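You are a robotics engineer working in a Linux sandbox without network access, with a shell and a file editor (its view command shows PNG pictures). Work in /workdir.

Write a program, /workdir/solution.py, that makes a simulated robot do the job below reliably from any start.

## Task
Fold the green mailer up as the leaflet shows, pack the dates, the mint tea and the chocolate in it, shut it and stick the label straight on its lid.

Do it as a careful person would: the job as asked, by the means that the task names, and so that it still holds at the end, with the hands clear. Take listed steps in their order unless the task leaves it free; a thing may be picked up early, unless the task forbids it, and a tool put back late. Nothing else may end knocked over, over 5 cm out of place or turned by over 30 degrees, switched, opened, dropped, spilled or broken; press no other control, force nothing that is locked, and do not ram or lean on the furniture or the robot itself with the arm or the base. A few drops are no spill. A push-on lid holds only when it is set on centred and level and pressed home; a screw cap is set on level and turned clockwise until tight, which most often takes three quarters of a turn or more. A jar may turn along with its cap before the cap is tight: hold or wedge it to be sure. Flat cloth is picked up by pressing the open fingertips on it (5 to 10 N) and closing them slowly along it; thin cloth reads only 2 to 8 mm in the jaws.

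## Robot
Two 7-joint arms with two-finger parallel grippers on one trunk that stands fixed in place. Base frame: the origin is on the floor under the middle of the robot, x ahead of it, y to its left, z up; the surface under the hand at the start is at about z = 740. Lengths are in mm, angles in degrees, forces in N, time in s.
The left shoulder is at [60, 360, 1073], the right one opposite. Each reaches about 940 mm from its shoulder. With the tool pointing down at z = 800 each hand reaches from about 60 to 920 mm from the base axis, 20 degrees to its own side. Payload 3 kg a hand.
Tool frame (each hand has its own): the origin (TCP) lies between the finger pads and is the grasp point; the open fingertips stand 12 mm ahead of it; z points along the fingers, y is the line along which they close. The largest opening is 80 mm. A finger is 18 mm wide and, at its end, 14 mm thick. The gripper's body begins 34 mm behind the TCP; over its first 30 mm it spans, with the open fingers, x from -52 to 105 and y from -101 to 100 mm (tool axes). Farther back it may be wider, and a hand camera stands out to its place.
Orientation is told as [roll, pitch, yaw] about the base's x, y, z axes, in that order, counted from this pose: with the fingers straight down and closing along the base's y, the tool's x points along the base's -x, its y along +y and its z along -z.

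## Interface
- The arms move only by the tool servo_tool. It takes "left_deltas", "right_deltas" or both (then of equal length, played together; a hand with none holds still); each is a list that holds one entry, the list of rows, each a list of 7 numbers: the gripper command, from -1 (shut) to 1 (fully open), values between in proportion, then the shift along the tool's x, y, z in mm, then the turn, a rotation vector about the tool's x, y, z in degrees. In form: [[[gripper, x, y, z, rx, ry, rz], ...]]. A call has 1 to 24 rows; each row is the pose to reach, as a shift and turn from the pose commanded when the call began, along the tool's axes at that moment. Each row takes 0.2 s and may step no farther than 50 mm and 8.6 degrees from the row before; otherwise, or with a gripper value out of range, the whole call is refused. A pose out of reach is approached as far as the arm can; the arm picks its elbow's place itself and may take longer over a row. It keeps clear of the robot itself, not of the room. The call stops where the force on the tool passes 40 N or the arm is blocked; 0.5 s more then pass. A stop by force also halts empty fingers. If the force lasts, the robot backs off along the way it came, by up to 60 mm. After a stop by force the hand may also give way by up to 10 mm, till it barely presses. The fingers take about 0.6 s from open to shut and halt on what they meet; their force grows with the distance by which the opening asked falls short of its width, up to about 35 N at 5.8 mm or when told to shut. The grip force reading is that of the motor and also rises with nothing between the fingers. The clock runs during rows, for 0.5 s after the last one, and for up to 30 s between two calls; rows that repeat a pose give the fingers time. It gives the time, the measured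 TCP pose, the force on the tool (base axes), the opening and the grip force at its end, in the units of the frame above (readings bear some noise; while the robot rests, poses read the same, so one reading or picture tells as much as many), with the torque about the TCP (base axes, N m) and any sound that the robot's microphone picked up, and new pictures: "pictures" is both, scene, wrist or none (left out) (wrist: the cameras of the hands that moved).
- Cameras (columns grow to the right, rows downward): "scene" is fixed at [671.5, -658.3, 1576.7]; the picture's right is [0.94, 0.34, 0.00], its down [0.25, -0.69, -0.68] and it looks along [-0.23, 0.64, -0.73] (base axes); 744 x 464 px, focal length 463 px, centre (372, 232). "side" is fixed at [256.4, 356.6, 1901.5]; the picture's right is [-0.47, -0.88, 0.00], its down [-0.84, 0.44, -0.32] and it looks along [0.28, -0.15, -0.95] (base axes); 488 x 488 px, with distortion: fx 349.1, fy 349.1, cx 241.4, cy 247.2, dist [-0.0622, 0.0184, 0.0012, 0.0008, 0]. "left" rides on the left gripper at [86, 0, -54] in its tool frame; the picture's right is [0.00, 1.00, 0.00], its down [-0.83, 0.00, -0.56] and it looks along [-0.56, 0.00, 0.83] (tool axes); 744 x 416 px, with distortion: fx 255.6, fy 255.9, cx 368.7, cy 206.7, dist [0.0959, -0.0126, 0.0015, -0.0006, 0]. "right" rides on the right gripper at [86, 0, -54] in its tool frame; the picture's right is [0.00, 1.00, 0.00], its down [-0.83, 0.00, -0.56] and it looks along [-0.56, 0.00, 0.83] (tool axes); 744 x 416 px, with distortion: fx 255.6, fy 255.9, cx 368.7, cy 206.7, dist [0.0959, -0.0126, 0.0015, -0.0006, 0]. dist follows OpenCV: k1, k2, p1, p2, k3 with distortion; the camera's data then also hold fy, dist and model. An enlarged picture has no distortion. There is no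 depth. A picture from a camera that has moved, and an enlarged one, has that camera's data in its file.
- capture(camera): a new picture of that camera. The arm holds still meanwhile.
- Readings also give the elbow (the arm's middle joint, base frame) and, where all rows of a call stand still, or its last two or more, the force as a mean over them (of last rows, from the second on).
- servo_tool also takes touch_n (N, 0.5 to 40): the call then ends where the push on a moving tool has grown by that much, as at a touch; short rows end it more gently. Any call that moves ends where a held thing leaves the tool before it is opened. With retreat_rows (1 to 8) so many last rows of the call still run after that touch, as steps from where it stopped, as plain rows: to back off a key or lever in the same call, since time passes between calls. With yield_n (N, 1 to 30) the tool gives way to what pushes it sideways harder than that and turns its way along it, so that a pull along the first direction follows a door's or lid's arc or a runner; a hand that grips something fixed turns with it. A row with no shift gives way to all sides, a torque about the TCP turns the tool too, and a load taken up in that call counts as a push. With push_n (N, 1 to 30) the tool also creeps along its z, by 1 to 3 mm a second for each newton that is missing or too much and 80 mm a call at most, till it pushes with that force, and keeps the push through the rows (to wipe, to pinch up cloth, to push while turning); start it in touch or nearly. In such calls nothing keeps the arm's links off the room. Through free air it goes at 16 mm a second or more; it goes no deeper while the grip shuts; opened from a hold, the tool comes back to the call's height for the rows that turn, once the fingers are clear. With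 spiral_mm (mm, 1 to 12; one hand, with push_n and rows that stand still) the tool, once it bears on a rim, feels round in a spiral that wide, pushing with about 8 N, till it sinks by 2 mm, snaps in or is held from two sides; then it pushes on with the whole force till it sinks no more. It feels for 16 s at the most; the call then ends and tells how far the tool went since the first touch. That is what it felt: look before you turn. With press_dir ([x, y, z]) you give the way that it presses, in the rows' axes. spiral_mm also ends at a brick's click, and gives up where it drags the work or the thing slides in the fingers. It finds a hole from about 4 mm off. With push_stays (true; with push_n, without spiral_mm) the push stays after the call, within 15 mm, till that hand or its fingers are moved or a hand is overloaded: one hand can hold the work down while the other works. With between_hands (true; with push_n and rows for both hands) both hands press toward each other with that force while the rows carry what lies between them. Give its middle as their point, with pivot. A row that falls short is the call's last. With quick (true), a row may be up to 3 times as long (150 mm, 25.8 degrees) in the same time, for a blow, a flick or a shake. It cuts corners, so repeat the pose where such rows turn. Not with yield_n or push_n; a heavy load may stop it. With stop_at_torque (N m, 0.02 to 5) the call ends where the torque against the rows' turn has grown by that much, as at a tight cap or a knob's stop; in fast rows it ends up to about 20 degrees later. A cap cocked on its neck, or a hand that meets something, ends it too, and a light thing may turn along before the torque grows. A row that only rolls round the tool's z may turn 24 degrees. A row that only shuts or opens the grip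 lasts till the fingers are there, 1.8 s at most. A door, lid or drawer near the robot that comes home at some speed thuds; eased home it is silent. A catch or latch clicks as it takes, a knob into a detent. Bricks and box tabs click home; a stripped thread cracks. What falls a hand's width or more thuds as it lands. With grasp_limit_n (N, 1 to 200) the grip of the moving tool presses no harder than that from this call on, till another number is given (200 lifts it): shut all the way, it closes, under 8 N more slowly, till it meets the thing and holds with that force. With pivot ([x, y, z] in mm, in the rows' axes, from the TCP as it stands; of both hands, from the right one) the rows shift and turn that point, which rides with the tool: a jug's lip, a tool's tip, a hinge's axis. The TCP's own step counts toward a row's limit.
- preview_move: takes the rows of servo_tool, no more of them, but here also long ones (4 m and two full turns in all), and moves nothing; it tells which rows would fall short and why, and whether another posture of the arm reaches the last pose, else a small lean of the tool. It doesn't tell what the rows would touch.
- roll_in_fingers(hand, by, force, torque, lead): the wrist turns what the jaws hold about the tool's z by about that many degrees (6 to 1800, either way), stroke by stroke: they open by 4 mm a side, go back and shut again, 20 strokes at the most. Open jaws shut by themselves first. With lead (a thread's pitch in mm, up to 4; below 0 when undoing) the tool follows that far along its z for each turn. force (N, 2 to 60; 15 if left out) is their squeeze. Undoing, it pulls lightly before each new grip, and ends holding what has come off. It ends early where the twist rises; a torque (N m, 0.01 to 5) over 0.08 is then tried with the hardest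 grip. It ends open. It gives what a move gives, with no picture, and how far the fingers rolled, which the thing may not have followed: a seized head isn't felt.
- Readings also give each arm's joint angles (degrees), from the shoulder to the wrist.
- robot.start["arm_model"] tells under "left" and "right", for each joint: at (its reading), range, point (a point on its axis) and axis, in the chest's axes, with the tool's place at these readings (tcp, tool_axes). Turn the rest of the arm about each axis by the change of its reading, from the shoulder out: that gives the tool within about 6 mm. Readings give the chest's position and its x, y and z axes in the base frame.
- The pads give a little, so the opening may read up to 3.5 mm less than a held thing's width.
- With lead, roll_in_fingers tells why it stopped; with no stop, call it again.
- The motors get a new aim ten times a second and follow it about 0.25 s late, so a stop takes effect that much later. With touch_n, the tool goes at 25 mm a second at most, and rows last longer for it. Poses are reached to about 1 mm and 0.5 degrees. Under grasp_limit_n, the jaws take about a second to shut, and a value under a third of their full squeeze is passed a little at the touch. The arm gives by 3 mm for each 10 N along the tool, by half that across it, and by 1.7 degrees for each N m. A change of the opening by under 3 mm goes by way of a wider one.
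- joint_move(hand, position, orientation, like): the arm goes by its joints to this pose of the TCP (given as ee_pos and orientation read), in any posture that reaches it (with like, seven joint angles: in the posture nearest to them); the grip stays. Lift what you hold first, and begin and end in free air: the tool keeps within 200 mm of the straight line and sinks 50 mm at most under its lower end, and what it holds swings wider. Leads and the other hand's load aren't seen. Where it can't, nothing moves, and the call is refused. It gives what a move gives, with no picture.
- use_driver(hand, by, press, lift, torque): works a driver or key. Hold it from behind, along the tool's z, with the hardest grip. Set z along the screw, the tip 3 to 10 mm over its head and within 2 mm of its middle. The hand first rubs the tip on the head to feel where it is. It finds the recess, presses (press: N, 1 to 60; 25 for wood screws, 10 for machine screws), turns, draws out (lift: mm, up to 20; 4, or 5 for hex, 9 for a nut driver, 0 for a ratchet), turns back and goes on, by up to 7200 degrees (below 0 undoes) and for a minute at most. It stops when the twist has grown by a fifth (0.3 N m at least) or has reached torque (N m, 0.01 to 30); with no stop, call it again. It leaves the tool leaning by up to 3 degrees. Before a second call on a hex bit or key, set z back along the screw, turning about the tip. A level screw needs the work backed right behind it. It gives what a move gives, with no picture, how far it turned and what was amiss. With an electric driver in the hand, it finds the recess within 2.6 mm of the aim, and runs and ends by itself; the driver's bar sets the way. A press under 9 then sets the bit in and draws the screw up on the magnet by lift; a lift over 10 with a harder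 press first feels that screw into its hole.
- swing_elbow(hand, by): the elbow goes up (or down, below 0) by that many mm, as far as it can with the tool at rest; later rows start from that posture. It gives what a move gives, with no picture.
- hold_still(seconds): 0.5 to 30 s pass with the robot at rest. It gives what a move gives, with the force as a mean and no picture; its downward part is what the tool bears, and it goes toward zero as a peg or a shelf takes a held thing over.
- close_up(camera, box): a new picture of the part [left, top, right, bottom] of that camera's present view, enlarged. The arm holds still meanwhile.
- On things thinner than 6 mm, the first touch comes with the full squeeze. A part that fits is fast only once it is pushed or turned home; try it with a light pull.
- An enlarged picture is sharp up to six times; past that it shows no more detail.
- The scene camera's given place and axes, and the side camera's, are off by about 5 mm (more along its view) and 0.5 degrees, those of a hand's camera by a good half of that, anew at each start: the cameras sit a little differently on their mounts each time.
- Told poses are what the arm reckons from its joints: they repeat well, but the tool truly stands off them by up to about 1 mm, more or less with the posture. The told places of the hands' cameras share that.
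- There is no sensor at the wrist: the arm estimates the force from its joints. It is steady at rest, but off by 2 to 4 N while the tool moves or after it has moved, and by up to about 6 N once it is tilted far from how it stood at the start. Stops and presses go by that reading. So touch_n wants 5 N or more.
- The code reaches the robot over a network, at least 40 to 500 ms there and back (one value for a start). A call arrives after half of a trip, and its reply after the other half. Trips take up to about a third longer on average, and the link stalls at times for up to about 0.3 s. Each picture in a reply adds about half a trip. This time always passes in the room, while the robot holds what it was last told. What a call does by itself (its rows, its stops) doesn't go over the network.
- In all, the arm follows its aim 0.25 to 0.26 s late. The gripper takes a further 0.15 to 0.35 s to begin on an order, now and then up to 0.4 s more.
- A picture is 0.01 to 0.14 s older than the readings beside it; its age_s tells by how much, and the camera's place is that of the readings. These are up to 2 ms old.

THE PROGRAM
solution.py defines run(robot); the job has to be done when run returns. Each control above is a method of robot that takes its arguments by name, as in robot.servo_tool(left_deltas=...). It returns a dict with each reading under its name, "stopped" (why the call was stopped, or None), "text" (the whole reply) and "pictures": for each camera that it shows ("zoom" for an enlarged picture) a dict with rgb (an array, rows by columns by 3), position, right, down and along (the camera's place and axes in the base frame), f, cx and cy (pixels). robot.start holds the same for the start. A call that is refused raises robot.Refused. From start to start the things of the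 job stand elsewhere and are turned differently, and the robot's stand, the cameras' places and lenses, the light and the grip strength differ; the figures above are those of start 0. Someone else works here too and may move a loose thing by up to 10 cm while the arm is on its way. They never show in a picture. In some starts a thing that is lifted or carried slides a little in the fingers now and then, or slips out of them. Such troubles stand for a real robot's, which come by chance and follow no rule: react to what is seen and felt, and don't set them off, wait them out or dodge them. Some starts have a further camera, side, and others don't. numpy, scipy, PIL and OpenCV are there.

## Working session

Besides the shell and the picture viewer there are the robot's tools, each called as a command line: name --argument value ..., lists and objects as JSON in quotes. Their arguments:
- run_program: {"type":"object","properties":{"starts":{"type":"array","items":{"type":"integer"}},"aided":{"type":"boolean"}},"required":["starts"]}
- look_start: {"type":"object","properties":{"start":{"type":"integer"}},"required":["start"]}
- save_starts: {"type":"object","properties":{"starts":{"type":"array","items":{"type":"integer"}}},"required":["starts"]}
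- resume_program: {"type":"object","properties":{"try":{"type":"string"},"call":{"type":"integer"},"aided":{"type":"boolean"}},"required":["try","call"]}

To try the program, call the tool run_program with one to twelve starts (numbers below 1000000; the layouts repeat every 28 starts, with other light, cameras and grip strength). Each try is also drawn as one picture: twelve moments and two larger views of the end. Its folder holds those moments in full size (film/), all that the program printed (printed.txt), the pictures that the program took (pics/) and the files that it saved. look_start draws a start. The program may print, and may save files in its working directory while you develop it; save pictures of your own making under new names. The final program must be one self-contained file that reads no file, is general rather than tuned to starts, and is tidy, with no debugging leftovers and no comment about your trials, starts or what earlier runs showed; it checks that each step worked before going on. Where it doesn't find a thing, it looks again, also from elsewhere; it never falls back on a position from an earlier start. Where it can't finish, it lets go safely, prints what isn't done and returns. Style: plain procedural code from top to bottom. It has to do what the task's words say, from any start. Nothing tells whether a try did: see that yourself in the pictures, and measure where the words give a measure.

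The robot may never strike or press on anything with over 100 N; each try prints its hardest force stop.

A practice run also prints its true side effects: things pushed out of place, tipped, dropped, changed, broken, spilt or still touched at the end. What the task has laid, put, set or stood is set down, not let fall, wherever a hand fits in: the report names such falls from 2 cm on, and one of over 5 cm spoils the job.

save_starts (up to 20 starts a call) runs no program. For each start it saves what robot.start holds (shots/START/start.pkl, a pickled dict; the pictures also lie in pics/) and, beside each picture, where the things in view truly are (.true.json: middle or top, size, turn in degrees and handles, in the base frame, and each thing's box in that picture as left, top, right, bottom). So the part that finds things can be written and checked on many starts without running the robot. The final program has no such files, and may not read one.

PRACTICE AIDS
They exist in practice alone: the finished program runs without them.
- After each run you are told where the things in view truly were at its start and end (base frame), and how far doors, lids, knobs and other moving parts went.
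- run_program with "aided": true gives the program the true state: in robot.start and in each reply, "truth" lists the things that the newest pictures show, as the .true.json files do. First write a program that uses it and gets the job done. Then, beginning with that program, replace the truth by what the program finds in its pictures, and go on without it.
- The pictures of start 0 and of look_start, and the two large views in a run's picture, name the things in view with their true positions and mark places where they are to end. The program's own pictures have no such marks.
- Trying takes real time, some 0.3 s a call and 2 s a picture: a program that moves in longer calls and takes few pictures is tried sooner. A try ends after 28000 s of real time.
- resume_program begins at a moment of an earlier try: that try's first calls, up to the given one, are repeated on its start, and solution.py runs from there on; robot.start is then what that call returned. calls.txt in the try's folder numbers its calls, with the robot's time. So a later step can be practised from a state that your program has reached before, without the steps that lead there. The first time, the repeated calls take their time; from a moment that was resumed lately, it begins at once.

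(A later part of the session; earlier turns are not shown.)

```bash
cd /workdir && cat src/40_room.py src/50_hold.py src/60_fold.py
```

```text
# ---------------------------------------------------------------- room on the table

CELL = 5
MAP = grid(np.arange(-100, 1300, CELL), np.arange(-900, 900, CELL))
SPOTS = grid(np.arange(350, 720, 10), np.arange(-250, 310, 10))  # where the mailer may be put

# For each stage: where the hands pass low beside the mailer, and the points that each has to reach.
STAGES = {
    'wing': ([(120, 320, -175, -90), (230, 275, -235, -175)], [('right', 215, -130), ('left', -25, 20)]),
    'walls': ([(290, 410, -75, 5), (-100, 100, 190, 335)], [('right', 300, -50), ('right', -120, -36), ('left', 0, 210)]),
    'left': ([(-130, 70, 100, 400)], [('left', -30, 260), ('right', -50, -60)]),
    'right': ([(-130, 70, -385, -100)], [('right', -30, -260), ('left', -50, 60)]),
    'lid': ([(-100, 160, -230, -100), (-60, 250, -90, 330)], [('left', -40, 70), ('right', -40, -100)])}


def cells(points):
    index = np.rint((points[..., :2] - MAP[0, 0, :2]) / CELL).astype(int).clip(0, np.array(MAP.shape[:2]) - 1)
    return index[..., 0], index[..., 1]


def within(frame, x0, x1, y0, y1):
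    x, y, _ = np.moveaxis(into(frame, MAP), -1, 0)
    return (x > x0) & (x < x1) & (y > y0) & (y < y1)


def distance_from(mask):
    return CELL * (ndimage.distance_transform_edt(~mask) - ndimage.distance_transform_edt(mask))


def map_room(views):
    """Map the table: a spot is free if some picture shows bare wood there, or the mailer lies on it."""
    table = MAP + [0, 0, known['z']]
    free = np.any([in_sight(view, table) & (sample(view, 'wood', project(view, table)) > 0.5) for view in views], axis=0)
    free = cv2.morphologyEx(np.uint8(free), cv2.MORPH_OPEN, disc(2))
    flat = into(mailer(), MAP)[..., :2]
    for normals, offsets in BOX.planes.values():
        free |= (flat @ normals.T - offsets).max(axis=-1) < 10
    parts = ndimage.label(cv2.morphologyEx(free, cv2.MORPH_CLOSE, disc(4)))[0]
    free = parts == parts[cells(mailer()[:3, 3])]
    room.edge = np.percentile(MAP[free.argmax(axis=0)[free.any(axis=0)], 0, 0], 45)
    board = np.any([within(room.places[name], -72, 72, -45, 45) for name in GOODS], axis=0)
    feeder = within(room.places['label'], -12, 135, -62, 62)
    tall = feeder | (~free & (MAP[..., 0] > room.edge + 60) & (distance_from(board | feeder) > 50))
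    room.from_tall, room.from_board = distance_from(tall), distance_from(board)


def crowding(places, yaw, zones=(), reaches=()):
    """How badly the hands would fare with the mailer at each of these places."""
    cost = np.zeros(places.shape[:-1])
    for x0, x1, y0, y1 in zones:
        points = out_of(turn(z=yaw), grid(np.linspace(x0, x1, 9), np.linspace(y0, y1, 9)).reshape(-1, 3))
        cost += ((25 - room.from_tall[cells(places[..., None, :] + points)].min(axis=-1)).clip(0) / 6) ** 2
    for hand, x, y in reaches:
        radius = np.linalg.norm((places + out_of(turn(z=yaw), (x, y, 0)))[..., :2] - SHOULDER[hand], axis=-1)
        cost += ((radius - 770).clip(0) / 6) ** 2 + ((380 - radius).clip(0) / 15) ** 2
    return cost


def obstruction(yaw, margin=20):
    """How badly the mailer itself would fit at each spot, with a margin to the board."""
    points = into(mailer(), placed(panel_poses(known), BOX.owner, BOX.points))[::3]
    index = cells(SPOTS[..., None, :] + out_of(turn(z=yaw), points))
    return (((20 - room.from_tall[index].min(axis=-1)).clip(0) / 4) ** 2
            + (5 * (1 - room.from_board[index].min(axis=-1) / margin).clip(0)) ** 2
            + ((room.edge + 90 - SPOTS[..., 0]).clip(0) / 6) ** 2)


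def plan_slide(stage, slack=2.5):
    """Poses (x, y, yaw) that lead the mailer to the best place for a stage; none if it stands well."""
    def cost(yaw):
        liking = ((SPOTS[..., 0] - 470) / 60) ** 2 + ((SPOTS[..., 1] - 30) / 150) ** 2 + (yaw / 12) ** 2
        return liking + obstruction(yaw, 120 if stage == 'lid' else 20) + crowding(SPOTS, yaw, *STAGES[stage])

    away = np.linalg.norm(SPOTS[..., :2] - [known['x'], known['y']], axis=-1)
    costs = {yaw: cost(yaw) for yaw in range(-25, 26, 5)}
    goal = min(costs, key=lambda yaw: costs[yaw].min())
    if cost(wrap(known['yaw'])).flat[away.argmin()] < costs[goal].min() + slack:
        return []
    yaws = np.linspace(wrap(known['yaw']), goal, max(9, int(abs(wrap(known['yaw']) - goal) / 5)))[1:]
    effort = 0.1 * (grid(range(-4, 5), range(-4, 5)) ** 2).sum(axis=-1)
    totals = [away ** 2]
    for yaw in yaws:
        totals.append(ndimage.grey_erosion(totals[-1], structure=-effort, mode='nearest') + obstruction(yaw))
    path, onward = [], 100 * costs[goal]
    for yaw, total in zip(yaws[::-1], totals[::-1]):
        spot = SPOTS.reshape(-1, 3)[(total + onward).argmin()]
        path.insert(0, (spot[0], spot[1], yaw))
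        onward = 0.001 * ((SPOTS - spot) ** 2).sum(axis=-1) + 1e9 * (abs(SPOTS - spot).max(axis=-1) > 41)
    return path


# ---------------------------------------------------------------- holding the mailer

def side_of(hand):
    """The side of the mailer that lies toward this hand."""
    return SIDE[hand] if abs(wrap(known['yaw'])) < 90 else -SIDE[hand]


def park(hand, *way, y=200):
    """Bring a hand to its own side of the mailer, from where its camera sees all of it."""
    s = SIDE[hand]
    frame = shift(max(known['x'], 440), known['y'], known['z']) @ turn(z=np.clip(wrap(known['yaw'], 0, 180), -20, 20))
    settle(hand, *way, at(-20, s * y, 170, 0, 0, s * 15, 80, frame=frame))
    raise_elbow(hand)


def let_go(hand):
    """Put back what the hand carries, draw its fingers out along their length and park it."""
    if hand == 'left' and rig.carried:
        width, above, down = rig.carried
        if abs(opening(hand) - width) < 8:
            go(hand, by(hand, z=max(0, CARRY_HEIGHT - tip(hand)[2])), above, step=13)
            feel(hand, down, step=5)
        rig.carried = None
    hold = rig.holds.pop(hand, None)
    if hold in (None, 'pinch'):
        go(hand, by(hand, grip=min(80, opening(hand) + (60 if hold else 12))), wait=2, grasp_limit_n=SOFT_GRIP)
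    way = []
    if tip(hand)[2] < 160 or abs(tip(hand)[1]) < 150:
        clear = shift(0, 0, 25) @ rig.aim[hand] @ shift(0, 0, -10)
        way = [(clear, None), (clear @ shift(0, 0, -75), None)]
    go(hand, by(hand), *way, step=20, grasp_limit_n=200)
    park(hand)


def approach(hand, way, **options):
    """Go along a way that is given relative to the mailer, and again if that has been moved meanwhile."""
    for _ in range(3):
        before = mailer()
        settle(hand, *way(), **options)
        look()
        if apart(before, mailer()) < 8:
            return
    raise Setback('the mailer does not stay put')


def press_on(hand, hold, x, y, z, force, **posture):
    """Hold the mailer down with two spread fingertips."""
    approach(hand, lambda: [at(x, y, z + 90, **posture), at(x, y, z + 45, **posture)])
    go(hand, at(x, y, z + 8, **posture), at(x, y, z + 4, **posture), step=8)
    rig.holds[hand] = hold
    bear_down(hand, force)
    known['base'] = 0.0


def pinch_front_wall(hand, flip=0):
    """Take the front wall between the fingers: firmly if it is upright, lightly if it slants."""
    def fork(above, angle, grip=56):
        x, z = (61 if upright else 56) * unit(angle)
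        return at(-WALL_X - x - upright * above / 4, s * 60, z - 8.5 + above, flip - s * 90,
                  lx=lean, grip=grip, frame=panel_poses(known)[0])

    s, upright = side_of(hand), known['front'] > 75
    lean = min(-3, 85 - known['back']) if upright else 0  # keeps the hand's body off the lid
    approach(hand, lambda: [fork(90, known['front']), fork(45, known['front'])])
    go(hand, fork(30, known['front']), fork(0, known['front']), step=12)
    rig.holds[hand] = 'pinch'
    go(hand, fork(0, 90 + lean if upright else known['front'], 0), wait=8, step=2, grasp_limit_n=200 if upright else 12)
    if not 1 < opening(hand) < (8 if upright else 35):
        raise Setback('the front wall is not between the fingers')


def pinch_side_wall(hand):
    """Take a rolled side wall between the fingers, leaning away from the flaps folded over the box."""
    def fork(above, grip=40):
        return at(-22 - 0.7 * above, SIDE[hand] * 99.5, 60 + above, lx=-35, grip=grip)

    approach(hand, lambda: [fork(90), fork(45)])
    go(hand, fork(0), step=12)
    rig.holds[hand] = 'pinch'
    go(hand, fork(0, 0), wait=6, grasp_limit_n=20)
    if not 3 < opening(hand) < 15:
        raise Setback('the side wall is not between the fingers')


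def slide(hand, path):
    """Lead the mailer over the table by a wall, as far along the path as the wrist can turn."""
    def length(flip):
        wrist = wrap(known['yaw'] + flip - side_of(hand) * 90, -SIDE[hand] * 80) - wrap(known['yaw'])
        return np.argmin([abs(wrist + yaw + SIDE[hand] * 80) < 120 for _, _, yaw in path] + [False])

    flip = max((0, 180), key=length)
    path = path[:length(flip)]
    settle(OTHER[hand], at(450, -SIDE[hand] * 400, 260, 0, 0, -SIDE[hand] * 20, frame=shift(0, 0, known['z'])))
    if known['tuck'] > 30:
        pinch_side_wall(hand)
    else:
        pinch_front_wall(hand, flip)
    if known['front'] <= 75:
        look({'front': (known['front'] - 3, known['front'] + 9 + 2 * known['base']), 'base': (0, known['base'])})
    grasp = np.linalg.inv(mailer()) @ rig.aim[hand]
    try:
        go(hand, *[(shift(x, y, known['z'] + 4) @ turn(z=yaw) @ grasp, None) for x, y, yaw in path], step=13, swing=5.5)
        go(hand, by(hand, z=-4), step=2, wait=1)
    finally:
        pose = measured(hand) @ np.linalg.inv(grasp)
        known.update(x=pose[0, 3], y=pose[1, 3], yaw=yaw_of(pose))


def lay_out(stage):
    """Slide the flat mailer to where there is room for a stage, with its lid away from the robot."""
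    for slack in (2.5, 4, 6, 9, 15):
        path = plan_slide(stage, slack)
        if not path:
            return
        rest = known['front']
        slide('right', path)
        let_go('right')
        park('left')
        look({'front': (rest - 6, rest + 9)})
    raise Setback('the mailer did not stay where it was slid')


def hold_front_wall(hand, stage):
    """Bring the mailer to the place for a stage and hold it down by its front wall."""
    if rig.holds.get(hand) == 'pinch':
        return
    path = plan_slide(stage)
    if path:
        slide(hand, path)
    else:
        pinch_front_wall(hand)
    keep_pushing(hand, 18)
    park(OTHER[hand])
    look()


def hold_side_wall():
    """The right hand holds the box down by the top of its right wall, as far out of the lid's way as it can."""
    def on_top():
        return np.linalg.norm(tip('right') - (0, -99, HEIGHT + 10)) < 9

    if 'right' in rig.holds:
        if on_top():
            return
        let_go('right')
    path = plan_slide('lid', 8 if known['tuck'] > 30 else 2.5)
    if path and known['lid'] < 20:
        slide('left', path)
        let_go('left')
        park('right')
    for y in (-103.3, -101):
        press_on('right', 'side wall', 0, y, HEIGHT + 3, 17, yaw=-90, ly=-70, grip=58, point=(-8.8, 0, 9.5))
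        if on_top():
            keep_pushing('right', 25, 17)
            return look()
        let_go('right')
    raise Setback('the fingers missed the top of the right wall')


# ---------------------------------------------------------------- folding
# A crease springs back by a third or more, so each is bent well past its angle and held for a while.

WALL_GRIP = 25  # a harder squeeze snaps a side wall shut with a jolt


def require(name, low, high=180):
    if not low <= known[name] <= high:
        raise Setback(f'the {name} stands at {known[name]:.0f} degrees')


def behind_wall(end, s, angle, radius, y, lx=0, skew=0, z=0.7):
    """A shut finger's flat back on the outside of the front (end -1) or back (end 1) wall."""
    cos, sin = unit(angle)
    return at(end * (WALL_X + radius * cos + HALF_CARD * sin), s * y, z + radius * sin, -s * (90 - skew),
              lx=lx, grip=FIST, point=(0, -s * end * BACK, 12))


def lift_by_edge(hand, end, length, y, skew, squeeze, top):
    """Lift a flat panel by pressing a finger against its cut edge and leading that up an arc."""
    def edge(angle, radius, z=0.7):
        return behind_wall(end, side_of(hand), angle, radius, y, -2 * end, skew, z)

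    settle(hand, edge(0, length + 6, 110), edge(0, length + 6, 8))
    go(hand, edge(0, length + 5, -0.8), edge(0, length - squeeze, -0.8), step=2)
    go(hand, *[edge(angle, length - squeeze) for angle in (3, 6, *range(10, top + 1, 10))], step=8)
    dwell(2)
    go(hand, edge(0.8 * top, length - squeeze / 2), edge(0.6 * top, length), edge(0.4 * top, length + 3),
       edge(0.4 * top, length + 15), step=10)
    park(hand, by(hand, z=90))


def raise_front_wall(attempt):
    def cost(choice):
        hand, y = choice
        s = side_of(hand)
        zones = [(-245, -120, s * (y - 22), s * (y + 22)), (-160, -120, s * y, s * (y + 105))]
        return (crowding(mailer()[:3, 3], known['yaw'], zones, [(hand, -145, s * y), (OTHER[hand], 110, -s * 35)])
                + y / 40 + SIDE[hand] * wrap(known['yaw'], 0, 180) / 50)

    if known['front'] < 33:
        hand, y = min([(hand, y) for hand in SIDE for y in (40, 65, 88)], key=cost)
        park(hand)
        s = side_of(hand)
        if s == SIDE[hand]:
            posture = {'lx': 38, 'point': (-7.5, 0, 11)}
        else:
            posture = {'yaw': 180 - s * 30, 'lx': 17.3, 'ly': -s * 10, 'point': (6.5, 0, 12)}
        press_on(OTHER[hand], 'base', 11, s * (y - 75), 3, 22, grip=80, **posture)
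        look()
        lift_by_edge(hand, -1, HEIGHT, y, 0, (8, 10, 7, 12)[attempt % 4], 80)
        let_go(OTHER[hand])
        look({'front': (0, 70)})
    require('front', 33)


def raise_back_wall(attempt):
    if known['back'] < 9:
        lay_out('wing')
        press_on('left', 'base', -20, 20, 3, 23, lx=14, grip=80)
        look()
        lift_by_edge('right', 1, 154, 126, 19, (5.3, 5.3, 6.5, 4.5)[attempt % 4], 50)
        look({'back': (0, 36), 'lid': (-9, 21)})
        let_go('left')
        look({'base': (0, 30)})
    require('back', 9)


def hold_left_flap():
    if 'left' not in rig.holds:
        lay_out('walls')
        press_on('left', 'flap', 0, 210, 3, 25, yaw=-90, ly=8, grip=72)


def fold_back_wall(attempt):
    """Lead the tuck flap's end over, slide down the lid and bend the back wall far forward."""
    def end(angle, out, z):
        x, up = (HEIGHT + LID_DEPTH + TUCK_DEPTH - 1) * unit(angle)
        return at(WALL_X + x + out, -50, up + z, 90, grip=FIST, point=(0, BACK, 12))

    def wall(angle, radius, lx):
        return behind_wall(1, -1, angle, radius, np.interp(radius, (80, 215), (-10, 50)), lx)

    hold_left_flap()
    look()
    start, top = known['back'] + 0.7 * known['lid'] + 0.3 * known['tuck'], 152 + 2 * attempt
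    over = [(90, 220, 0), (100, 220, 8), (110, 220, 16), (120, 220, 24), (130, 215, 30), (130, 80, 30), (130, 64, 28)]
    go('right', at(100, -200, 290, 90, grip=FIST), end(start, 12, 50), end(start, 12, -14))
    go('right', *[end(angle, -4 if angle < 60 else 0, -15) for angle in np.arange(start, 85, 10)],
       *[wall(*place) for place in over], step=13)
    go('right', *[wall(angle, 64, 22) for angle in (132, 136, 140)], step=3)
    go('right', *[wall(angle, 64, 22) for angle in (145, 150, 154, top)], step=1)
    dwell(8)
    back = [(148, 64, 22), (135, 64, 28), (130, 80, 30), (125, 150, 34), (120, 215, 28), *over[2::-1]]
    go('right', *[wall(*place) for place in back], end(80, 0, -15), end(76, 5, -15), step=13.5)
    park('right', by('right', z=55), at(60, -200, 280, 60))
    known.update(back=87.0, lid=1.0)
    look({'back': (60, 96), 'lid': (-2, 19), 'left back ear': (-45, 0), 'right back ear': (-45, 0)})
    require('back', 79)


def straighten_lid(attempt):
    """A lid that has kinked forward would be in the side flaps' way: pinch its wing and bend it back."""
    def pinch(grip, y=126, up=130, recline=0):
        return beside_lid(-1, 0, y, up, grip, lean=52, recline=recline)

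    if known['lid'] > 5:
        hold_left_flap()
        go('right', pinch(50, 200, 190), pinch(50), step=20)
        go('right', *[pinch(0)] * 5, *[pinch(0, recline=angle) for angle in np.linspace(0, 30 + 5 * attempt, 8)], wait=10)
        go('right', *[pinch(0, recline=angle) for angle in (24, 18, 12)], *[pinch(50, recline=12)] * 5)
        park('right', pinch(50, 200, 190, 12))
        known['lid'] = 0.0
        look({'back': (60, 96), 'lid': (-15, 18)})
    require('lid', -20, 5)


def fold_front_wall(attempt):
    def wall(angle, radius=60, out=0, z=0):
        cos, sin = unit(angle)
        return at(-(WALL_X + radius * cos + HALF_CARD * sin + out), -36, radius * sin + HALF_CARD * (1 - cos) + z,
                  lx=-12, grip=FIST, point=(-8.8, 0, 9.5))

    hold_left_flap()
    start = known['front']
    go('right', wall(start, HEIGHT, 16, 70), wall(start, HEIGHT, 10, -10))
    go('right', *[wall(angle, HEIGHT, -3, -12) for angle in np.arange(start, 75, 10)],
       *[wall(angle) for angle in (80, 90, 100, 110, 120, 130, 138)], step=6)
    go('right', wall(143), wall(148 + 4 * attempt), step=1)
    dwell(6)
    go('right', *[wall(angle) for angle in range(140, 60, -10)], step=13.5)
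    park('right', by('right', x=-10, y=-25, z=60))
    known.update(front=88.0)
    look({'front': (60, 102), 'left front ear': (-36, 0), 'right front ear': (-36, 0)})
    require('front', 83)


def fold_ears(attempt, hand):
    """Break each ear's crease between the fingers, then push both ears in together."""
    def fork(x, y, grip, z=11.3):
        return at(x, s * y, z, s * 90, ly=s * 52, grip=grip)

    s, ears = SIDE[hand], [f'{hand} front ear', f'{hand} back ear']
    hold_front_wall(OTHER[hand], hand)
    go(hand, at(-20, s * 230, 130, s * 20, ly=s * 25, grip=80), fork(-28, 185, 80, 60), fork(-28, 165, 80, 20))
    for end, ear in zip((-1, 1), ears):
        if known[ear] < 40:
            go(hand, fork(end * 42, 158, 80), fork(end * 42, 136, 80), fork(end * 28, 139, 80), step=8)
            closing = (141, 70), (141, 60), (140, 50), (139, 42), (138, 34), (136, 26), (134, 18), (131, 10)
            go(hand, *[fork(end * 28, y, grip) for y, grip in closing],
               fork(end * 24, 126, 10), fork(end * 20, 123, 10), wait=5)
            go(hand, *[fork(end * 20, 123, 36)] * 3, fork(end * 22, 158, 36), fork(end * 10, 158, 80), step=10)
            known[ear] = 27.0
    go(hand, fork(0, 185, 80, 50), step=13, wait=2)
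    look()
    go(hand, fork(0, 158, 80), fork(0, 132, 80), step=10)
    go(hand, *[fork(0, y, grip) for y, grip in ((130, 70), (128, 60), (125, 50), (121, 40), (116, 30), (83, 30))], step=4)
    go(hand, *[fork(0, 83, grip) for grip in (34, 38, 42, 46 + attempt)])
    dwell(5)
    go(hand, *[fork(0, 83, 30)] * 3, fork(0, 160, 30), fork(0, 190, 80, 70), step=15, wait=2)
    known.update(dict.fromkeys(ears, 88.0))
    look(dict.fromkeys(ears, (-30, 105)))
    for ear in ears:
        require(ear, 75)


def raise_side_wall(hand):
    """The holding hand lifts the mailer so that the other gets under the side flap and bends it up."""
    def under(angle, radius, z=0):
        cos, sin = unit(angle)
        return at(-30 if angle else -40, s * (WALL_Y + radius * cos + HALF_CARD * sin), z + radius * sin, s * 90,
                  ly=s * 52, grip=FIST, point=(6.5, 0, 12))

    s, holder, outer = SIDE[hand], OTHER[hand], f'{hand} outer'
    held, grasp = measured(holder), mailer() @ shift(*tip(holder))
    height = 30 if rig.latched else 39  # it sags until a side wall stiffens it
    lifted = shift(0, 0, height) @ grasp @ turn(s * 4, 5) @ np.linalg.inv(grasp) @ held, None
    settle(holder, lifted, step=8, swing=2)
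    go(holder, lifted)
    go(hand, under(0, 178, 100), under(0, 168, 40), step=20)
    go(hand, under(0, 162, 36), under(0, 138, 36), step=8)
    move({holder: [(shift(0, 0, 2) @ held, None)], hand: [under(20, 140)]}, step=5, swing=2)
    keep_pushing(holder, 18)
    go(hand, *[under(angle, 140 - angle / 10) for angle in (30, 40, 50, 60, 70, 78)], step=10)
    dwell(2)
    go(hand, *[under(angle, 135) for angle in (60, 50, 40, 30)], under(30, 175), step=13)
    park(hand, by(hand, z=70), y=280)
    known[outer] = 30.0
    look({outer: (0, 54), f'{hand} inner': (0, 45), 'back': (69, 93)})
    require(outer, 18)


def square_back_wall(hand, top):
    """Nudge the lid forward by its wing; the ear of a leaning back wall would be in the inner wall's way."""
    def behind_wing(angle, y=134, above=0):
        x, z = (WALL_X + HALF_CARD, above) + 118 * unit(angle)
        return at(x, s * y, z, s * 90, ly=s * 52, grip=FIST, point=(0, s * BACK, 12))

    s, start = SIDE[hand], known['back'] - 7
    go(hand, behind_wing(start, 190, 60), behind_wing(start), step=20)
    go(hand, behind_wing(top), step=4, wait=3)
    go(hand, behind_wing(85), behind_wing(85, 190, 60), step=13)
    park(hand, y=280)
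    look({'back': (69, 93)})
    require('back', 84)


def astride(hand, z, grip, y=100, lean=0, angle=90):
    """The fingers on both sides of a side wall that stands at an angle."""
    s = SIDE[hand]
    wall = mailer() @ shift(0, s * WALL_Y, 0) @ turn(x=s * (angle - 90))
    return at(np.interp(angle, (74, 90), (-20, -12)), s * (y - WALL_Y), z, ly=s * lean, grip=grip, frame=wall)


def curl_side_flap(hand):
    """Stand a straight side flap up with the back of a finger, and bend its upper half over the ears."""
    def push(y, z, ly=-2):
        return at(-18, s * y, z, ly=s * ly, grip=80, point=(0, -s * 55, 12))

    def end(angle, out, z):
        return push(*(WALL_Y + out, z) + np.linalg.norm(chord) * unit(angle))

    def rolled(curl):
        crest = (WALL_Y, HALF_CARD) + HEIGHT * unit(91) + 7 * unit(91 + curl / 2)
        return push(*crest + 50 * unit(91 + curl) + HALF_CARD * unit(1 + curl), ly=0)

    s = SIDE[hand]
    slopes = np.cumsum([known[f'{hand} {name}'] for name in ('outer', 'rim', 'inner')])
    chord = unit(slopes) @ (HEIGHT, 7, 69)
    start = np.degrees(np.arctan2(chord[1], chord[0]))
    go(hand, end(start, 12, 40), end(start, 12, -18))
    go(hand, *[end(angle, -3 if angle < 60 else 0, -19) for angle in np.arange(start, 85, 10)], rolled(0), step=8)
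    go(hand, *[rolled(curl) for curl in range(15, 106, 15)], step=5)
    go(hand, *[astride(hand, z, grip) for z, grip in ((55, 78), (45, 66), (38, 50), (36, 35), (36, 20), (37, 0))],
       step=3, wait=5, grasp_limit_n=WALL_GRIP)


def stand_curled_flap(hand):
    """Stand up a flap that has sprung open, and keep the outer finger on it while the inner one closes."""
    start = min(known[f'{hand} outer'], 90)
    go(hand, *[astride(hand, z, 56, 86, angle=start) for z in (150, 90)], step=20)
    go(hand, astride(hand, 62, 56, 86, angle=start),
       *[astride(hand, 62, 56, 76, angle=angle) for angle in np.linspace(start, 90, 6)], astride(hand, 42, 56, 76), step=4)
    for grip in range(48, 15, -8):
        go(hand, by(hand, grip=grip), astride(hand, 36, grip, 104 - grip / 2), step=2)
    go(hand, by(hand, grip=0), astride(hand, 37, 0), step=2, wait=3, grasp_limit_n=WALL_GRIP)


def latch_side_wall(hand):
    """Press the squeezed wall down until its tab clicks; rocking the hand outward lifts the tab over the base."""
    for lean, y, force in ((8, 102, 22), (12, 104, 28), (8, 107, 28), (15, 104, 30), (5, 109, 30)):
        if opening(hand) > 9.5:
            go(hand, astride(hand, 39, 0, y, lean), swing=3, wait=2)
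        go(hand, astride(hand, 39, 0, y), swing=3, wait=1)
        if opening(hand) < 6 or opening(hand) > 30:
            break
        if opening(hand) < 11:
            go(hand, astride(hand, 32, 0, y), step=2, grasp_limit_n=200)
            go(hand, by(hand), wait=10, push_n=force, grasp_limit_n=7)
            go(hand, by(hand, grip=16), wait=3, grasp_limit_n=WALL_GRIP)
            if rig.clicked:
                return
            settle(hand, by(hand, z=11), step=4)
            go(hand, astride(hand, 37, 0), wait=4)
    raise Setback('the tab did not click into its slot')


def roll_side_wall(attempt, hand):
    """Stand the side wall up, roll its inner wall in over the ears and press the tab into its slot."""
    s, folds = SIDE[hand], [f'{hand} {name}' for name in ('outer', 'rim', 'inner', 'front ear', 'back ear')]
    outer, rim, inner = folds[:3]
    hold_front_wall(OTHER[hand], hand)
    if known[outer] < 18:
        raise_side_wall(hand)
    if known['back'] < 85:
        square_back_wall(hand, 96 + attempt // 2)
    if known[rim] + known[inner] > 70:
        stand_curled_flap(hand)
    else:
        curl_side_flap(hand)
    if opening(hand) > 6:
        known.update({outer: 48.0, rim: 52.0, inner: 58.0})  # as it springs back if it is let go now
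    latch_side_wall(hand)
    settle(hand, by(hand, grip=40), astride(hand, 95, 40), step=13, grasp_limit_n=200)
    park(hand, by(hand, z=35))
    view, beside = picture(hand), out_of(mailer(), grid(range(-25, 26, 5), s * np.arange(116, 137, 4)))
    rig.clicked = False
    if sample(view, 'green', project(view, beside)).mean() > 0.3:
        raise Setback('the tab did not stay in its slot')
    known.update(dict.fromkeys(folds, 90.0))
    rig.latched += folds
    look()
```

```bash
cd /workdir && cat src/70_lid.py dev.py; ls runs | tail -20; grep -h LAB runs/089*/printed.txt
```

```text
def beside_lid(s, behind, y, up, grip=FIST, roll=0, lean=90, point=TIP, recline=0):
    """The hand lies level beside the upright lid, `behind` its plane and `up` from the table along it."""
    slope = known['back'] + known['lid'] - recline
    x, z = lid_hinge() + (up - HEIGHT) * unit(slope) + behind * unit(slope - 90)
    return at(x, s * y, z, s * 90, lx=90 - slope - roll, ly=s * lean, grip=grip, point=point)


def lid_hinge():
    return (WALL_X, HALF_CARD) + HEIGHT * unit(known['back'])


def fold_wing(attempt, hand):
    def arc(angle):
        y, ahead = 52 * unit(angle) + HALF_CARD * unit(angle - 90)
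        return beside_lid(s, -ahead, 92 + y, 130, lean=lean, point=(0, s * BACK, 12))

    def finger(behind, y):
        return beside_lid(s, behind, y, 130, lean=lean)

    s, wing, lean = SIDE[hand], f'{hand} wing', 90 if hand == 'left' else 80
    if hand == 'left':
        hold_side_wall()
    else:
        hold_front_wall('left', 'right')
    go(hand, beside_lid(s, 30, 200, 240, lean=50), finger(30, 190), finger(28, 144), step=25)
    go(hand, *[arc(angle) for angle in range(0, 91, 10)], finger(-55, 80), finger(-48, 56), step=5)
    if hand == 'right':
        known.update(back=83.0, lid=1.0)  # the last push leans the back wall as far as its ears let it
    go(hand, finger(-22 + 2 * min(attempt, 2), 56), step=5)
    dwell(5)
    go(hand, finger(-50, 56), finger(-55, 100), finger(-55, 150), step=10)
    park(hand, by(hand, y=s * 50, z=60))
    known[wing] = 93.0
    look({wing: (60, 114)})
    require(wing, 91 - attempt)


def fold_tuck(attempt):
    """Pinch the tuck flap, break the lid's own crease with this long lever, then bend the flap."""
    def pinch(angle, y, grip, recline=0):
        up, ahead = 42 * unit(angle)
        return beside_lid(1, -ahead, y, HEIGHT + LID_DEPTH + up, grip, roll=angle, recline=recline)

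    hold_side_wall()
    start = known['tuck']
    go('left', at(0, 190, 200, grip=50), pinch(start, 150, 50), pinch(start, 62, 50), step=25)
    go('left', pinch(start, 62, 0), wait=3)
    if not attempt:
        go('left', *[pinch(start, 62, 0, recline) for recline in (8, 16, 23, 12, 0)], step=5)
    go('left', *[pinch(angle, 62, 0) for angle in np.linspace(start, 100, 17)])
    dwell(3)
    go('left', *[pinch(angle, 62, 0) for angle in range(96, 59, -6)], *[pinch(60, 62, 40)] * 4)
    go('left', pinch(60, 140, 40), step=13)
    park('left', by('left', y=60))
    known['tuck'] = 56.0
    look({'lid': (-18, 12), 'tuck': (0, 90), 'left wing': (-21, 9)})
    require('tuck', 42, 80)


def open_lid(attempt):
    """Bend the lid far back by its wing, to make room for the hand that packs."""
    def edge(angle, out=63.5, y=70):
        x, z = (60, 74) + 57 * unit(angle) + out * unit(angle + 90)
        return at(x, y, z, 90, lx=-angle, ly=90, grip=FIST, point=(-8.8, 0, 12))

    hold_side_wall()
    go('left', edge(83, 78, 150), step=25)
    go('left', edge(83, 78), step=13)
    go('left', *[edge(angle) for angle in (83, *range(70, -11, -10))], step=6)
    dwell(4)
    go('left', *[edge(angle) for angle in (0, 10, 20, 30)], edge(30, 80), edge(30, 80, 140), step=10)
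    park('left')
    known['lid'] = -60.0
    look({'lid': (-81, 24)})
    require('lid', -90, -48)


# ---------------------------------------------------------------- packing

GRIP_INSET = 16  # a good is taken this near to one end, so that its other end can dip to the box's floor
CARRY_HEIGHT = 135
SOFT_GRIP = 5


def floor_for(name):
    return 2 * HALF_CARD + GOODS_HEIGHT * list(GOODS).index(name)


def seek_good(name):
    """Look for a good from high up, at one place after the other."""
    for x, y in (room.places[name][:2, 3], (known['x'], known['y'] + 60), (500, 350), (620, 450)):
        settle('left', by('left', z=max(0, 200 - tip('left')[2])),
               at(np.clip(x, 420, 640), y, 260, -45, 14, -14, 80, frame=shift(0, 0, known['z'])))
        frame = find_good([picture('left')], name, (x, y), 260)
        if frame is not None:
            return frame
    raise Setback(f'the {name} was not found')


def over_good(name):
    """Bring the open hand down over a good until it stays put; gives its frame, with y toward the robot."""
    frame = room.places[name]
    for height in (130, 55, 55, 55, 55, 55):
        x, y = frame[:2, 3]
        bearing = np.degrees(np.arctan2(y - SHOULDER['left'][1], x - SHOULDER['left'][0]))
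        grasp = shift(x, y, known['z'] + BOARD_HEIGHT) @ turn(z=wrap(yaw_of(frame), bearing - 30, 180) + 90)
        way = [at(0, 25, up, -90, grip=80, frame=grasp) for up in (190, height)]
        near = np.linalg.norm(rig.aim['left'][:2, 3] - (x, y)) < 90
        settle('left', *(way[1:] if near else [by('left', z=max(0, 190 - tip('left')[2])), *way]))
        view = picture('left')
        found = find_good([view], name, (x, y), 130)
        frame = room.places[name] = seek_good(name) if found is None else found
        if all(abs(into(mailer(), frame[:3, 3])[:2]) < (WALL_X, WALL_Y + 30)):
            raise Setback(f'the {name} lies on the box')
        if height < 100 and np.linalg.norm(frame[:2, 3] - (x, y)) < 8 and found is not None:
            return shift(*frame[:3, 3]) @ turn(z=wrap(yaw_of(frame) + 90, yaw_of(grasp), 180)), view
    raise Setback(f'the {name} does not stay put')


def hemmed_in(view, name, grasp, y):
    """Whether another good lies where the fingers would go down beside this one."""
    xs = np.outer((-1, 1), GOODS[name][1] / 2 + np.arange(4, 24, 1.5))
    pixels = [project(view, out_of(grasp, grid(xs, y + np.arange(-12, 13, 2), z))) for z in (0, GOODS_HEIGHT)]
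    return any(np.minimum(*[sample(view, other, layer) for layer in pixels]).mean() > 0.02
               for other in GOODS if other != name)


def take_good(name, lean):
    """Grip a good by its near end, after pushing that out from between its neighbours if need be."""
    def finger(y, z, grip, ly=lean):
        return at(0, y, z, -90, ly=ly, grip=grip, frame=grasp)

    length, width = GOODS[name]
    y = length / 2 - GRIP_INSET
    grasp, view = over_good(name)
    push = next((push for push in range(0, 51, 10) if not hemmed_in(view, name, grasp, y + push)), 50)
    if push:
        go('left', finger(-length / 2 - 20, 50, FIST, 12), finger(-length / 2 - 20, 20, FIST, 12), step=13)
        go('left', finger(-length / 2 - 20, 4, FIST, 12), finger(push - length / 2 - 6, 4, FIST, 12), step=5, touch_n=9)
        go('left', finger(push - length / 2 - 15, 4, FIST, 12), finger(push - length / 2 - 15, 55, FIST, 12), step=13)
        grasp, view = over_good(name)
        if hemmed_in(view, name, grasp, y):
            raise Setback(f'there is no room for the fingers beside the {name}')
    go('left', finger(y, 24, width + 12), step=13, wait=2)
    feel('left', finger(y, 0 if push else -BOARD_HEIGHT, None))
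    floor = tip('left')[2] - BOARD_HEIGHT
    if floor > 6:
        raise Setback(f'the fingers met something beside the {name}')
    z = 4 if floor > -4 else 4 - BOARD_HEIGHT
    go('left', finger(y, z, None), finger(y, z, 0), wait=7, grasp_limit_n=SOFT_GRIP)
    rig.carried = width, finger(y, CARRY_HEIGHT - BOARD_HEIGHT, None), finger(y, z, None)
    check_grip(name)
    go('left', finger(y, 20, 0), rig.carried[1], step=20)
    check_grip(name)


def check_grip(name):
    if abs(opening('left') - GOODS[name][1]) > 8:
        raise Setback(f'the {name} is not in the fingers')


def look_into_box(name):
    """Where a good lies in the mailer's frame, as seen from straight above the left wall."""
    settle('left', by('left', z=max(0, 150 - tip('left')[2])), at(-5, 45, 170, -90, ly=-22, grip=80))
    frame = find_good([picture('left')], name, out_of(mailer(), (0, 60, 0))[:2], 170, floor_for(name))
    if frame is None:
        return np.inf, np.inf
    room.places[name] = frame
    return into(mailer(), frame[:3, 3])[:2]


def set_right(name):
    """Tells whether a good lies in the box, after laying it flat and dragging it out of the flaps' way."""
    def sweep(beyond, z):  # along the top of the left wall, toward the side where the good's foot stands
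        return at(np.clip(x, -20, 15), 100 + (beyond if y > 100 else -beyond), z, lx=-15, grip=FIST)

    def fingertip(x, y, z):  # the hand is rolled so that one finger reaches deep into the box
        return at(np.clip(x, -22, 22), y + 25, z, ly=-30, grip=80, point=(0, -54, 12))

    x, y = look_into_box(name)
    if abs(x) < 70 and 45 < y < 160:
        go('left', sweep(-60, 140), step=25)
        go('left', sweep(-60, 82), sweep(50, 82), step=5)
        x, y = look_into_box(name)
    for _ in range(4):
        if abs(x) > WALL_X or abs(y) > 45:
            return False
        if x > -15 and abs(y) + GOODS[name][0] / 2 < 82:
            break
        above = floor_for(name) + GOODS_HEIGHT + 6
        settle('left', fingertip(x, y, 130), fingertip(x, y, 90), step=25)
        feel('left', fingertip(x, y, above), step=5)
        go('left', *[by('left')] * 10, by('left', 5 - x, -y), step=4, push_n=6, press_dir=downward('left'))
        x, y = look_into_box(name)
    return True


def pack(attempt, name):
    """Lay a good on the stack in the box; the hand's body comes to just above the walls."""
    def put(z, grip=0):
        return at(3, length / 2 - GRIP_INSET, z, -90, grip=grip)

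    layer, (length, width) = list(GOODS).index(name), GOODS[name]
    if known['lid'] > -35:
        open_lid(attempt)
    hold_side_wall()
    if attempt and set_right(name):
        return
    take_good(name, (15, 6, 0)[layer])
    go('left', at(0, 220, CARRY_HEIGHT, -90), step=25)
    approach('left', lambda: [put(CARRY_HEIGHT)], step=20)
    check_grip(name)
    go('left', put(100), step=13)
    go('left', put((36, 36, 40)[layer]), step=5, touch_n=15)
    check_grip(name)
    rig.carried = None
    go('left', by('left', grip=width + 7), wait=5)
    go('left', put(100, None), step=8, grasp_limit_n=200)
    if not set_right(name):
        raise Setback(f'the {name} is not in the box')


# ---------------------------------------------------------------- shutting

def lead_lid_in():
    """Raise the lid, take lid and tuck flap as a roof between the fingers and lead the flap into the box."""
    def hinge(angle):
        return np.array([np.interp(angle, (20, 80), (60, 50)), HEIGHT + HALF_CARD])

    def peg(angle, y=72, above=0):
        x, z = hinge(angle) + 78 * unit(angle) + np.interp(angle, (10, 30, 80, 105), (13, 17, 17, 11)) * unit(angle - 90)
        return at(x, y, z + above, 90, lx=np.interp(angle, (25, 100), (0, 75)), ly=90, grip=FIST)

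    def roof(angle, below_ridge, roll, lean=90):
        x, z = hinge(angle) + (LID_DEPTH - below_ridge) * unit(angle) + HALF_CARD * unit(angle - 90)
        return at(x, 66, z, 90, lx=roll, ly=lean, grip=54, point=(-8.8, -27, 12))

    hold_side_wall()
    go('left', at(20, 160, 200, grip=FIST), peg(10, 140, 100), peg(10, 125), step=25)
    go('left', *[peg(angle) for angle in range(10, 111, 10)], step=10)
    go('left', roof(105, 20, 75), step=5, wait=1)
    known.update(back=89.0, lid=10.0)
    look({'lid': (-12, 24)})
    go('left', *[roof(*place) for place in ((108, 20, 50), (111, 22, 29), (116, 30, 17), (122, 38, 7), (128, 46, -3),
                                            (133, 50, -7), (140, 51, -12), (147, 52, -16), (153, 52, -18))], step=3, swing=5)
    go('left', roof(158, 46, -14, 88), roof(164, 40, -6, 85), roof(170, 38, 0, 82), step=2)
    del rig.holds['right']
    settle('right', by('right', z=15), by('right', y=-40, z=60), step=13)


def shut_lid(attempt):
    """The right hand takes the lid over from the left one and presses it home."""
    if known['lid'] < 60:
        lead_lid_in()
    go('right', at(-40, -100, 160, grip=FIST), at(-40, -60, 160, 90), at(-38, -20, 115, 90), step=25)
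    go('right', at(-38, -20, 84, 90), step=3, touch_n=20)
    go('left', by('left', z=20), by('left', y=100, z=90), step=20)
    go('right', by('right'), wait=20, push_n=14)
    park('left')
    go('right', by('right', z=20), step=1.5)
    park('right', by('right', z=60))
    known.update(lid=91.0, tuck=88.0)
    look({'back': (90, 90), 'lid': (40, 94)})
    require('lid', 81)
    known.update(lid=91.0, tuck=88.0)
    rig.latched += ['back', 'tuck', 'left wing', 'right wing']


# ======== DEV WRAPPER ========
import pickle as _pk, json as _js, time as _tm, builtins as _bi, traceback as _tb, base64 as _b64, zlib as _zl
_D=SimpleNamespace(n=0,T={},seen=set(),L=open('log.txt','w',buffering=1),V=open('views.pkl','wb'),TR=open('trace.jsonl','w',buffering=1),k=0,step=0,views=[],fresh={},nv=0)
def print(*a): _bi.print(' '.join(map(str,a)).replace('out of reach, approached as far as the arm can','OOR').replace('the force on the tool passed its limit','FORCE').split('; the commanded')[0].split(' (the readings')[0][:230 if 'Not done' not in a[0] else 50],file=_D.L)
_NAME={'base':'-','front':'front wall','back':'back wall','lid':'lid','tuck':'tuck flap'}
for _h in SIDE: _NAME.update({f'{_h} front ear':f'{_h} front ear',f'{_h} back ear':f'{_h} back ear',f'{_h} wing':f'{_h} lid wing',f'{_h} outer':f'{_h} outer wall',f'{_h} rim':f'{_h} wall top',f'{_h} inner':f'{_h} inner wall'})
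_sh=lambda n:''.join(w[0] for w in n.split()).upper()
class _Spy:
    def __init__(s,r): s.r=r; s.Refused=r.Refused; s.start=r.start
    def __getattr__(s,name):
        def call(**kw):
            r=getattr(s.r,name)(**kw); _D.n+=1
            t=r.get('truth') or []; t=t['things'] if isinstance(t,dict) else t
            if name in('capture','close_up'): _D.fresh.update({x['name']:x for x in t})
            else: _D.fresh={x['name']:x for x in t}
            _D.T.update(_D.fresh)
            if 'left_ee_pos' in r and name!='capture':
                w=[f'{f.name}:{f.lineno}' for f in _tb.extract_stack() if 'solution' in f.filename and f.name not in('go','move','call','run','perform','settle','<module>')]
                _bi.print(_js.dumps(dict(n=_D.n,step=_D.step,where=w,known={k:round(float(known[k]),1) for k in('x','y','z','yaw')},**{k:v for k,v in r.items() if k not in('pictures','arm_model','text','n')}),default=lambda a:np.asarray(a).tolist()),file=_D.TR)
                if r.get('stopped') or 'out of reach' in r['text']: print(f'  ![{_D.n}]',w,str(r.get('stopped') or [l for l in r['text'].split('\n') if 'reach' in l])[:200])
                if r.get('heard'): print(f'  heard[{_D.n}]',w[-1:],r['heard'])
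            return r
        return call
_picture=picture
def picture(hand):
    v=_picture(hand); v.id=_D.nv; _D.nv+=1
    s={**v.shot,'rgb':cv2.imencode('.png',np.asarray(v.shot['rgb']))[1]}
    _pk.dump(('view',v.id,dict(hand=hand,shot=s,hands=v.hands,truth=dict(_D.fresh),n=_D.n,step=_D.step,known=dict(known))),_D.V); _D.V.flush(); return v
def _cmp(tag,names=()):
    T=_D.fresh; m=T.get('green mailer'); s=f'  [{_D.n}] v{_D.nv-1} {tag} ({known["x"]:.0f},{known["y"]:.0f},{known["yaw"]:.0f})'
    if m: s+=f' err({known["x"]-m["centre"][0]:.1f},{known["y"]-m["centre"][1]:.1f},{wrap(known["yaw"]-m["yaw"]-90):.1f})'+(f' tilt{m["tilt"]}' if m['tilt'] else '')
    for n,k in _NAME.items():
        t=T.get('green mailer '+k)
        if n in names or (t and abs(t['now']-known[n])>4 and 'rim' not in n): s+=f' {_sh(n)}={known[n]:.0f}'+(f'/{t["now"]:.0f}' if t else '')
    print(s)
_measure=measure
def measure(views,values,doubts):
    r=_measure(views,values,doubts); _D.q.append(f'{min(r.quality,.99):.2f}'[1:]+'('+str(int(r.merit))+''.join(' '+_sh(n) for n in r.misfits[:4])+')'); return r
_look=look
def look(doubts=None,*a,**k):
    before=dict(known); _D.q=[]
    try: _look(doubts,*a,**k)
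    finally:
        _pk.dump(('look',_D.nv-1,dict(before=before,after=dict(known),doubts=doubts,kw=k,latched=list(rig.latched),truth=dict(_D.fresh),step=_D.step)),_D.V); _D.V.flush()
        _cmp('q'+'>'.join(map(str,_D.q)),doubts or ())
_fit_label=fit_label
def fit_label(views,frame,spread):
    _pk.dump(('label',_D.nv-1,dict(ids=[v.id for v in views],frame=frame,spread=spread,known=dict(known))),_D.V)
    r=_fit_label(views,frame,spread); t=_D.fresh.get('label')
    print(f'  label v{_D.nv-1}',np.round(r[0],1).tolist(),t and ('err',np.round(out_of(r[1],(LABEL_PINCH,0,0))-t['centre'],1).tolist(),round(yaw_of(r[1])-t['yaw']-90,1))); return r
_find_good=find_good
def find_good(views,name,*a):
    r=_find_good(views,name,*a); t=_D.fresh.get(name) or _D.T.get(name)
    if r is None: print(f'  {name} v{_D.nv-1} NONE',t and t['centre'])
    elif t:
        e=np.r_[r[:3,3]+[0,0,8]-t['centre'],wrap(yaw_of(r)-t['yaw'],0,180)]
        if abs(e).max()>2.5: print(f'  {name} v{_D.nv-1} err',e.round(1).tolist())
    return r
_perform=perform
def perform(what,tries,step,*a):
    _pk.dump(dict(n=_D.n,step=_D.step,known=known,room=vars(room),rig={k:v for k,v in vars(rig).items() if k not in('robot','reply')}),open(f'state{_D.step}.pkl','wb'))
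    print(f'#{_D.step} [{_D.n}] t={rig.reply["clock"]:.0f} {what}')
    r=_perform(what,min(tries,_TRIES),step,*a); _D.step+=1; _truth(); return r
_D.last={}; _D.sc=[]
def _truth():
    if not _D.T: return
    rig.robot.capture(camera='scene'); o=[]; _D.sc.append(_D.n); _js.dump(_D.sc,open('scenes.json','w'))
    for n,k in _NAME.items():
        t=_D.T.get('green mailer '+k)
        if t and abs(t['now']-_D.last.get(n,0))>2.5: _D.last[n]=t['now']; o.append(f'{_sh(n)}={t["now"]:.0f}')
    if o: print('  T',*o)
_clear=clear_away
def clear_away(): _truth(); _clear()
_run=run; _PATCH=lambda:None
def run(robot):
    if _STATE and robot.start['clock']>5:
        s=_pk.loads(_zl.decompress(_b64.b64decode(_STATE))); known.update(s['known']); vars(room).update(s['room']); vars(rig).update(s['rig']); _D.n=s['n']; _D.step=s['step']; _PATCH()
        rig.robot,rig.reply=_Spy(robot),robot.start
        for st in STEPS[_D.step:_STOP]:
            if not perform(*st): print('GAVE UP'); break
    else:
        STEPS[:]=STEPS[:_STOP]; _run(_Spy(robot))
    print('END t=',rig.reply['clock'])
083_start2
083_start6
084_start102614
084_start14
084_start18
085_start102614
085_start14
085_start18
086_start14
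086_start2
086_start6
087_start14
087_start2
087_start6
088_start14
088_start2
088_start6
089_start14
089_start2
089_start6
```

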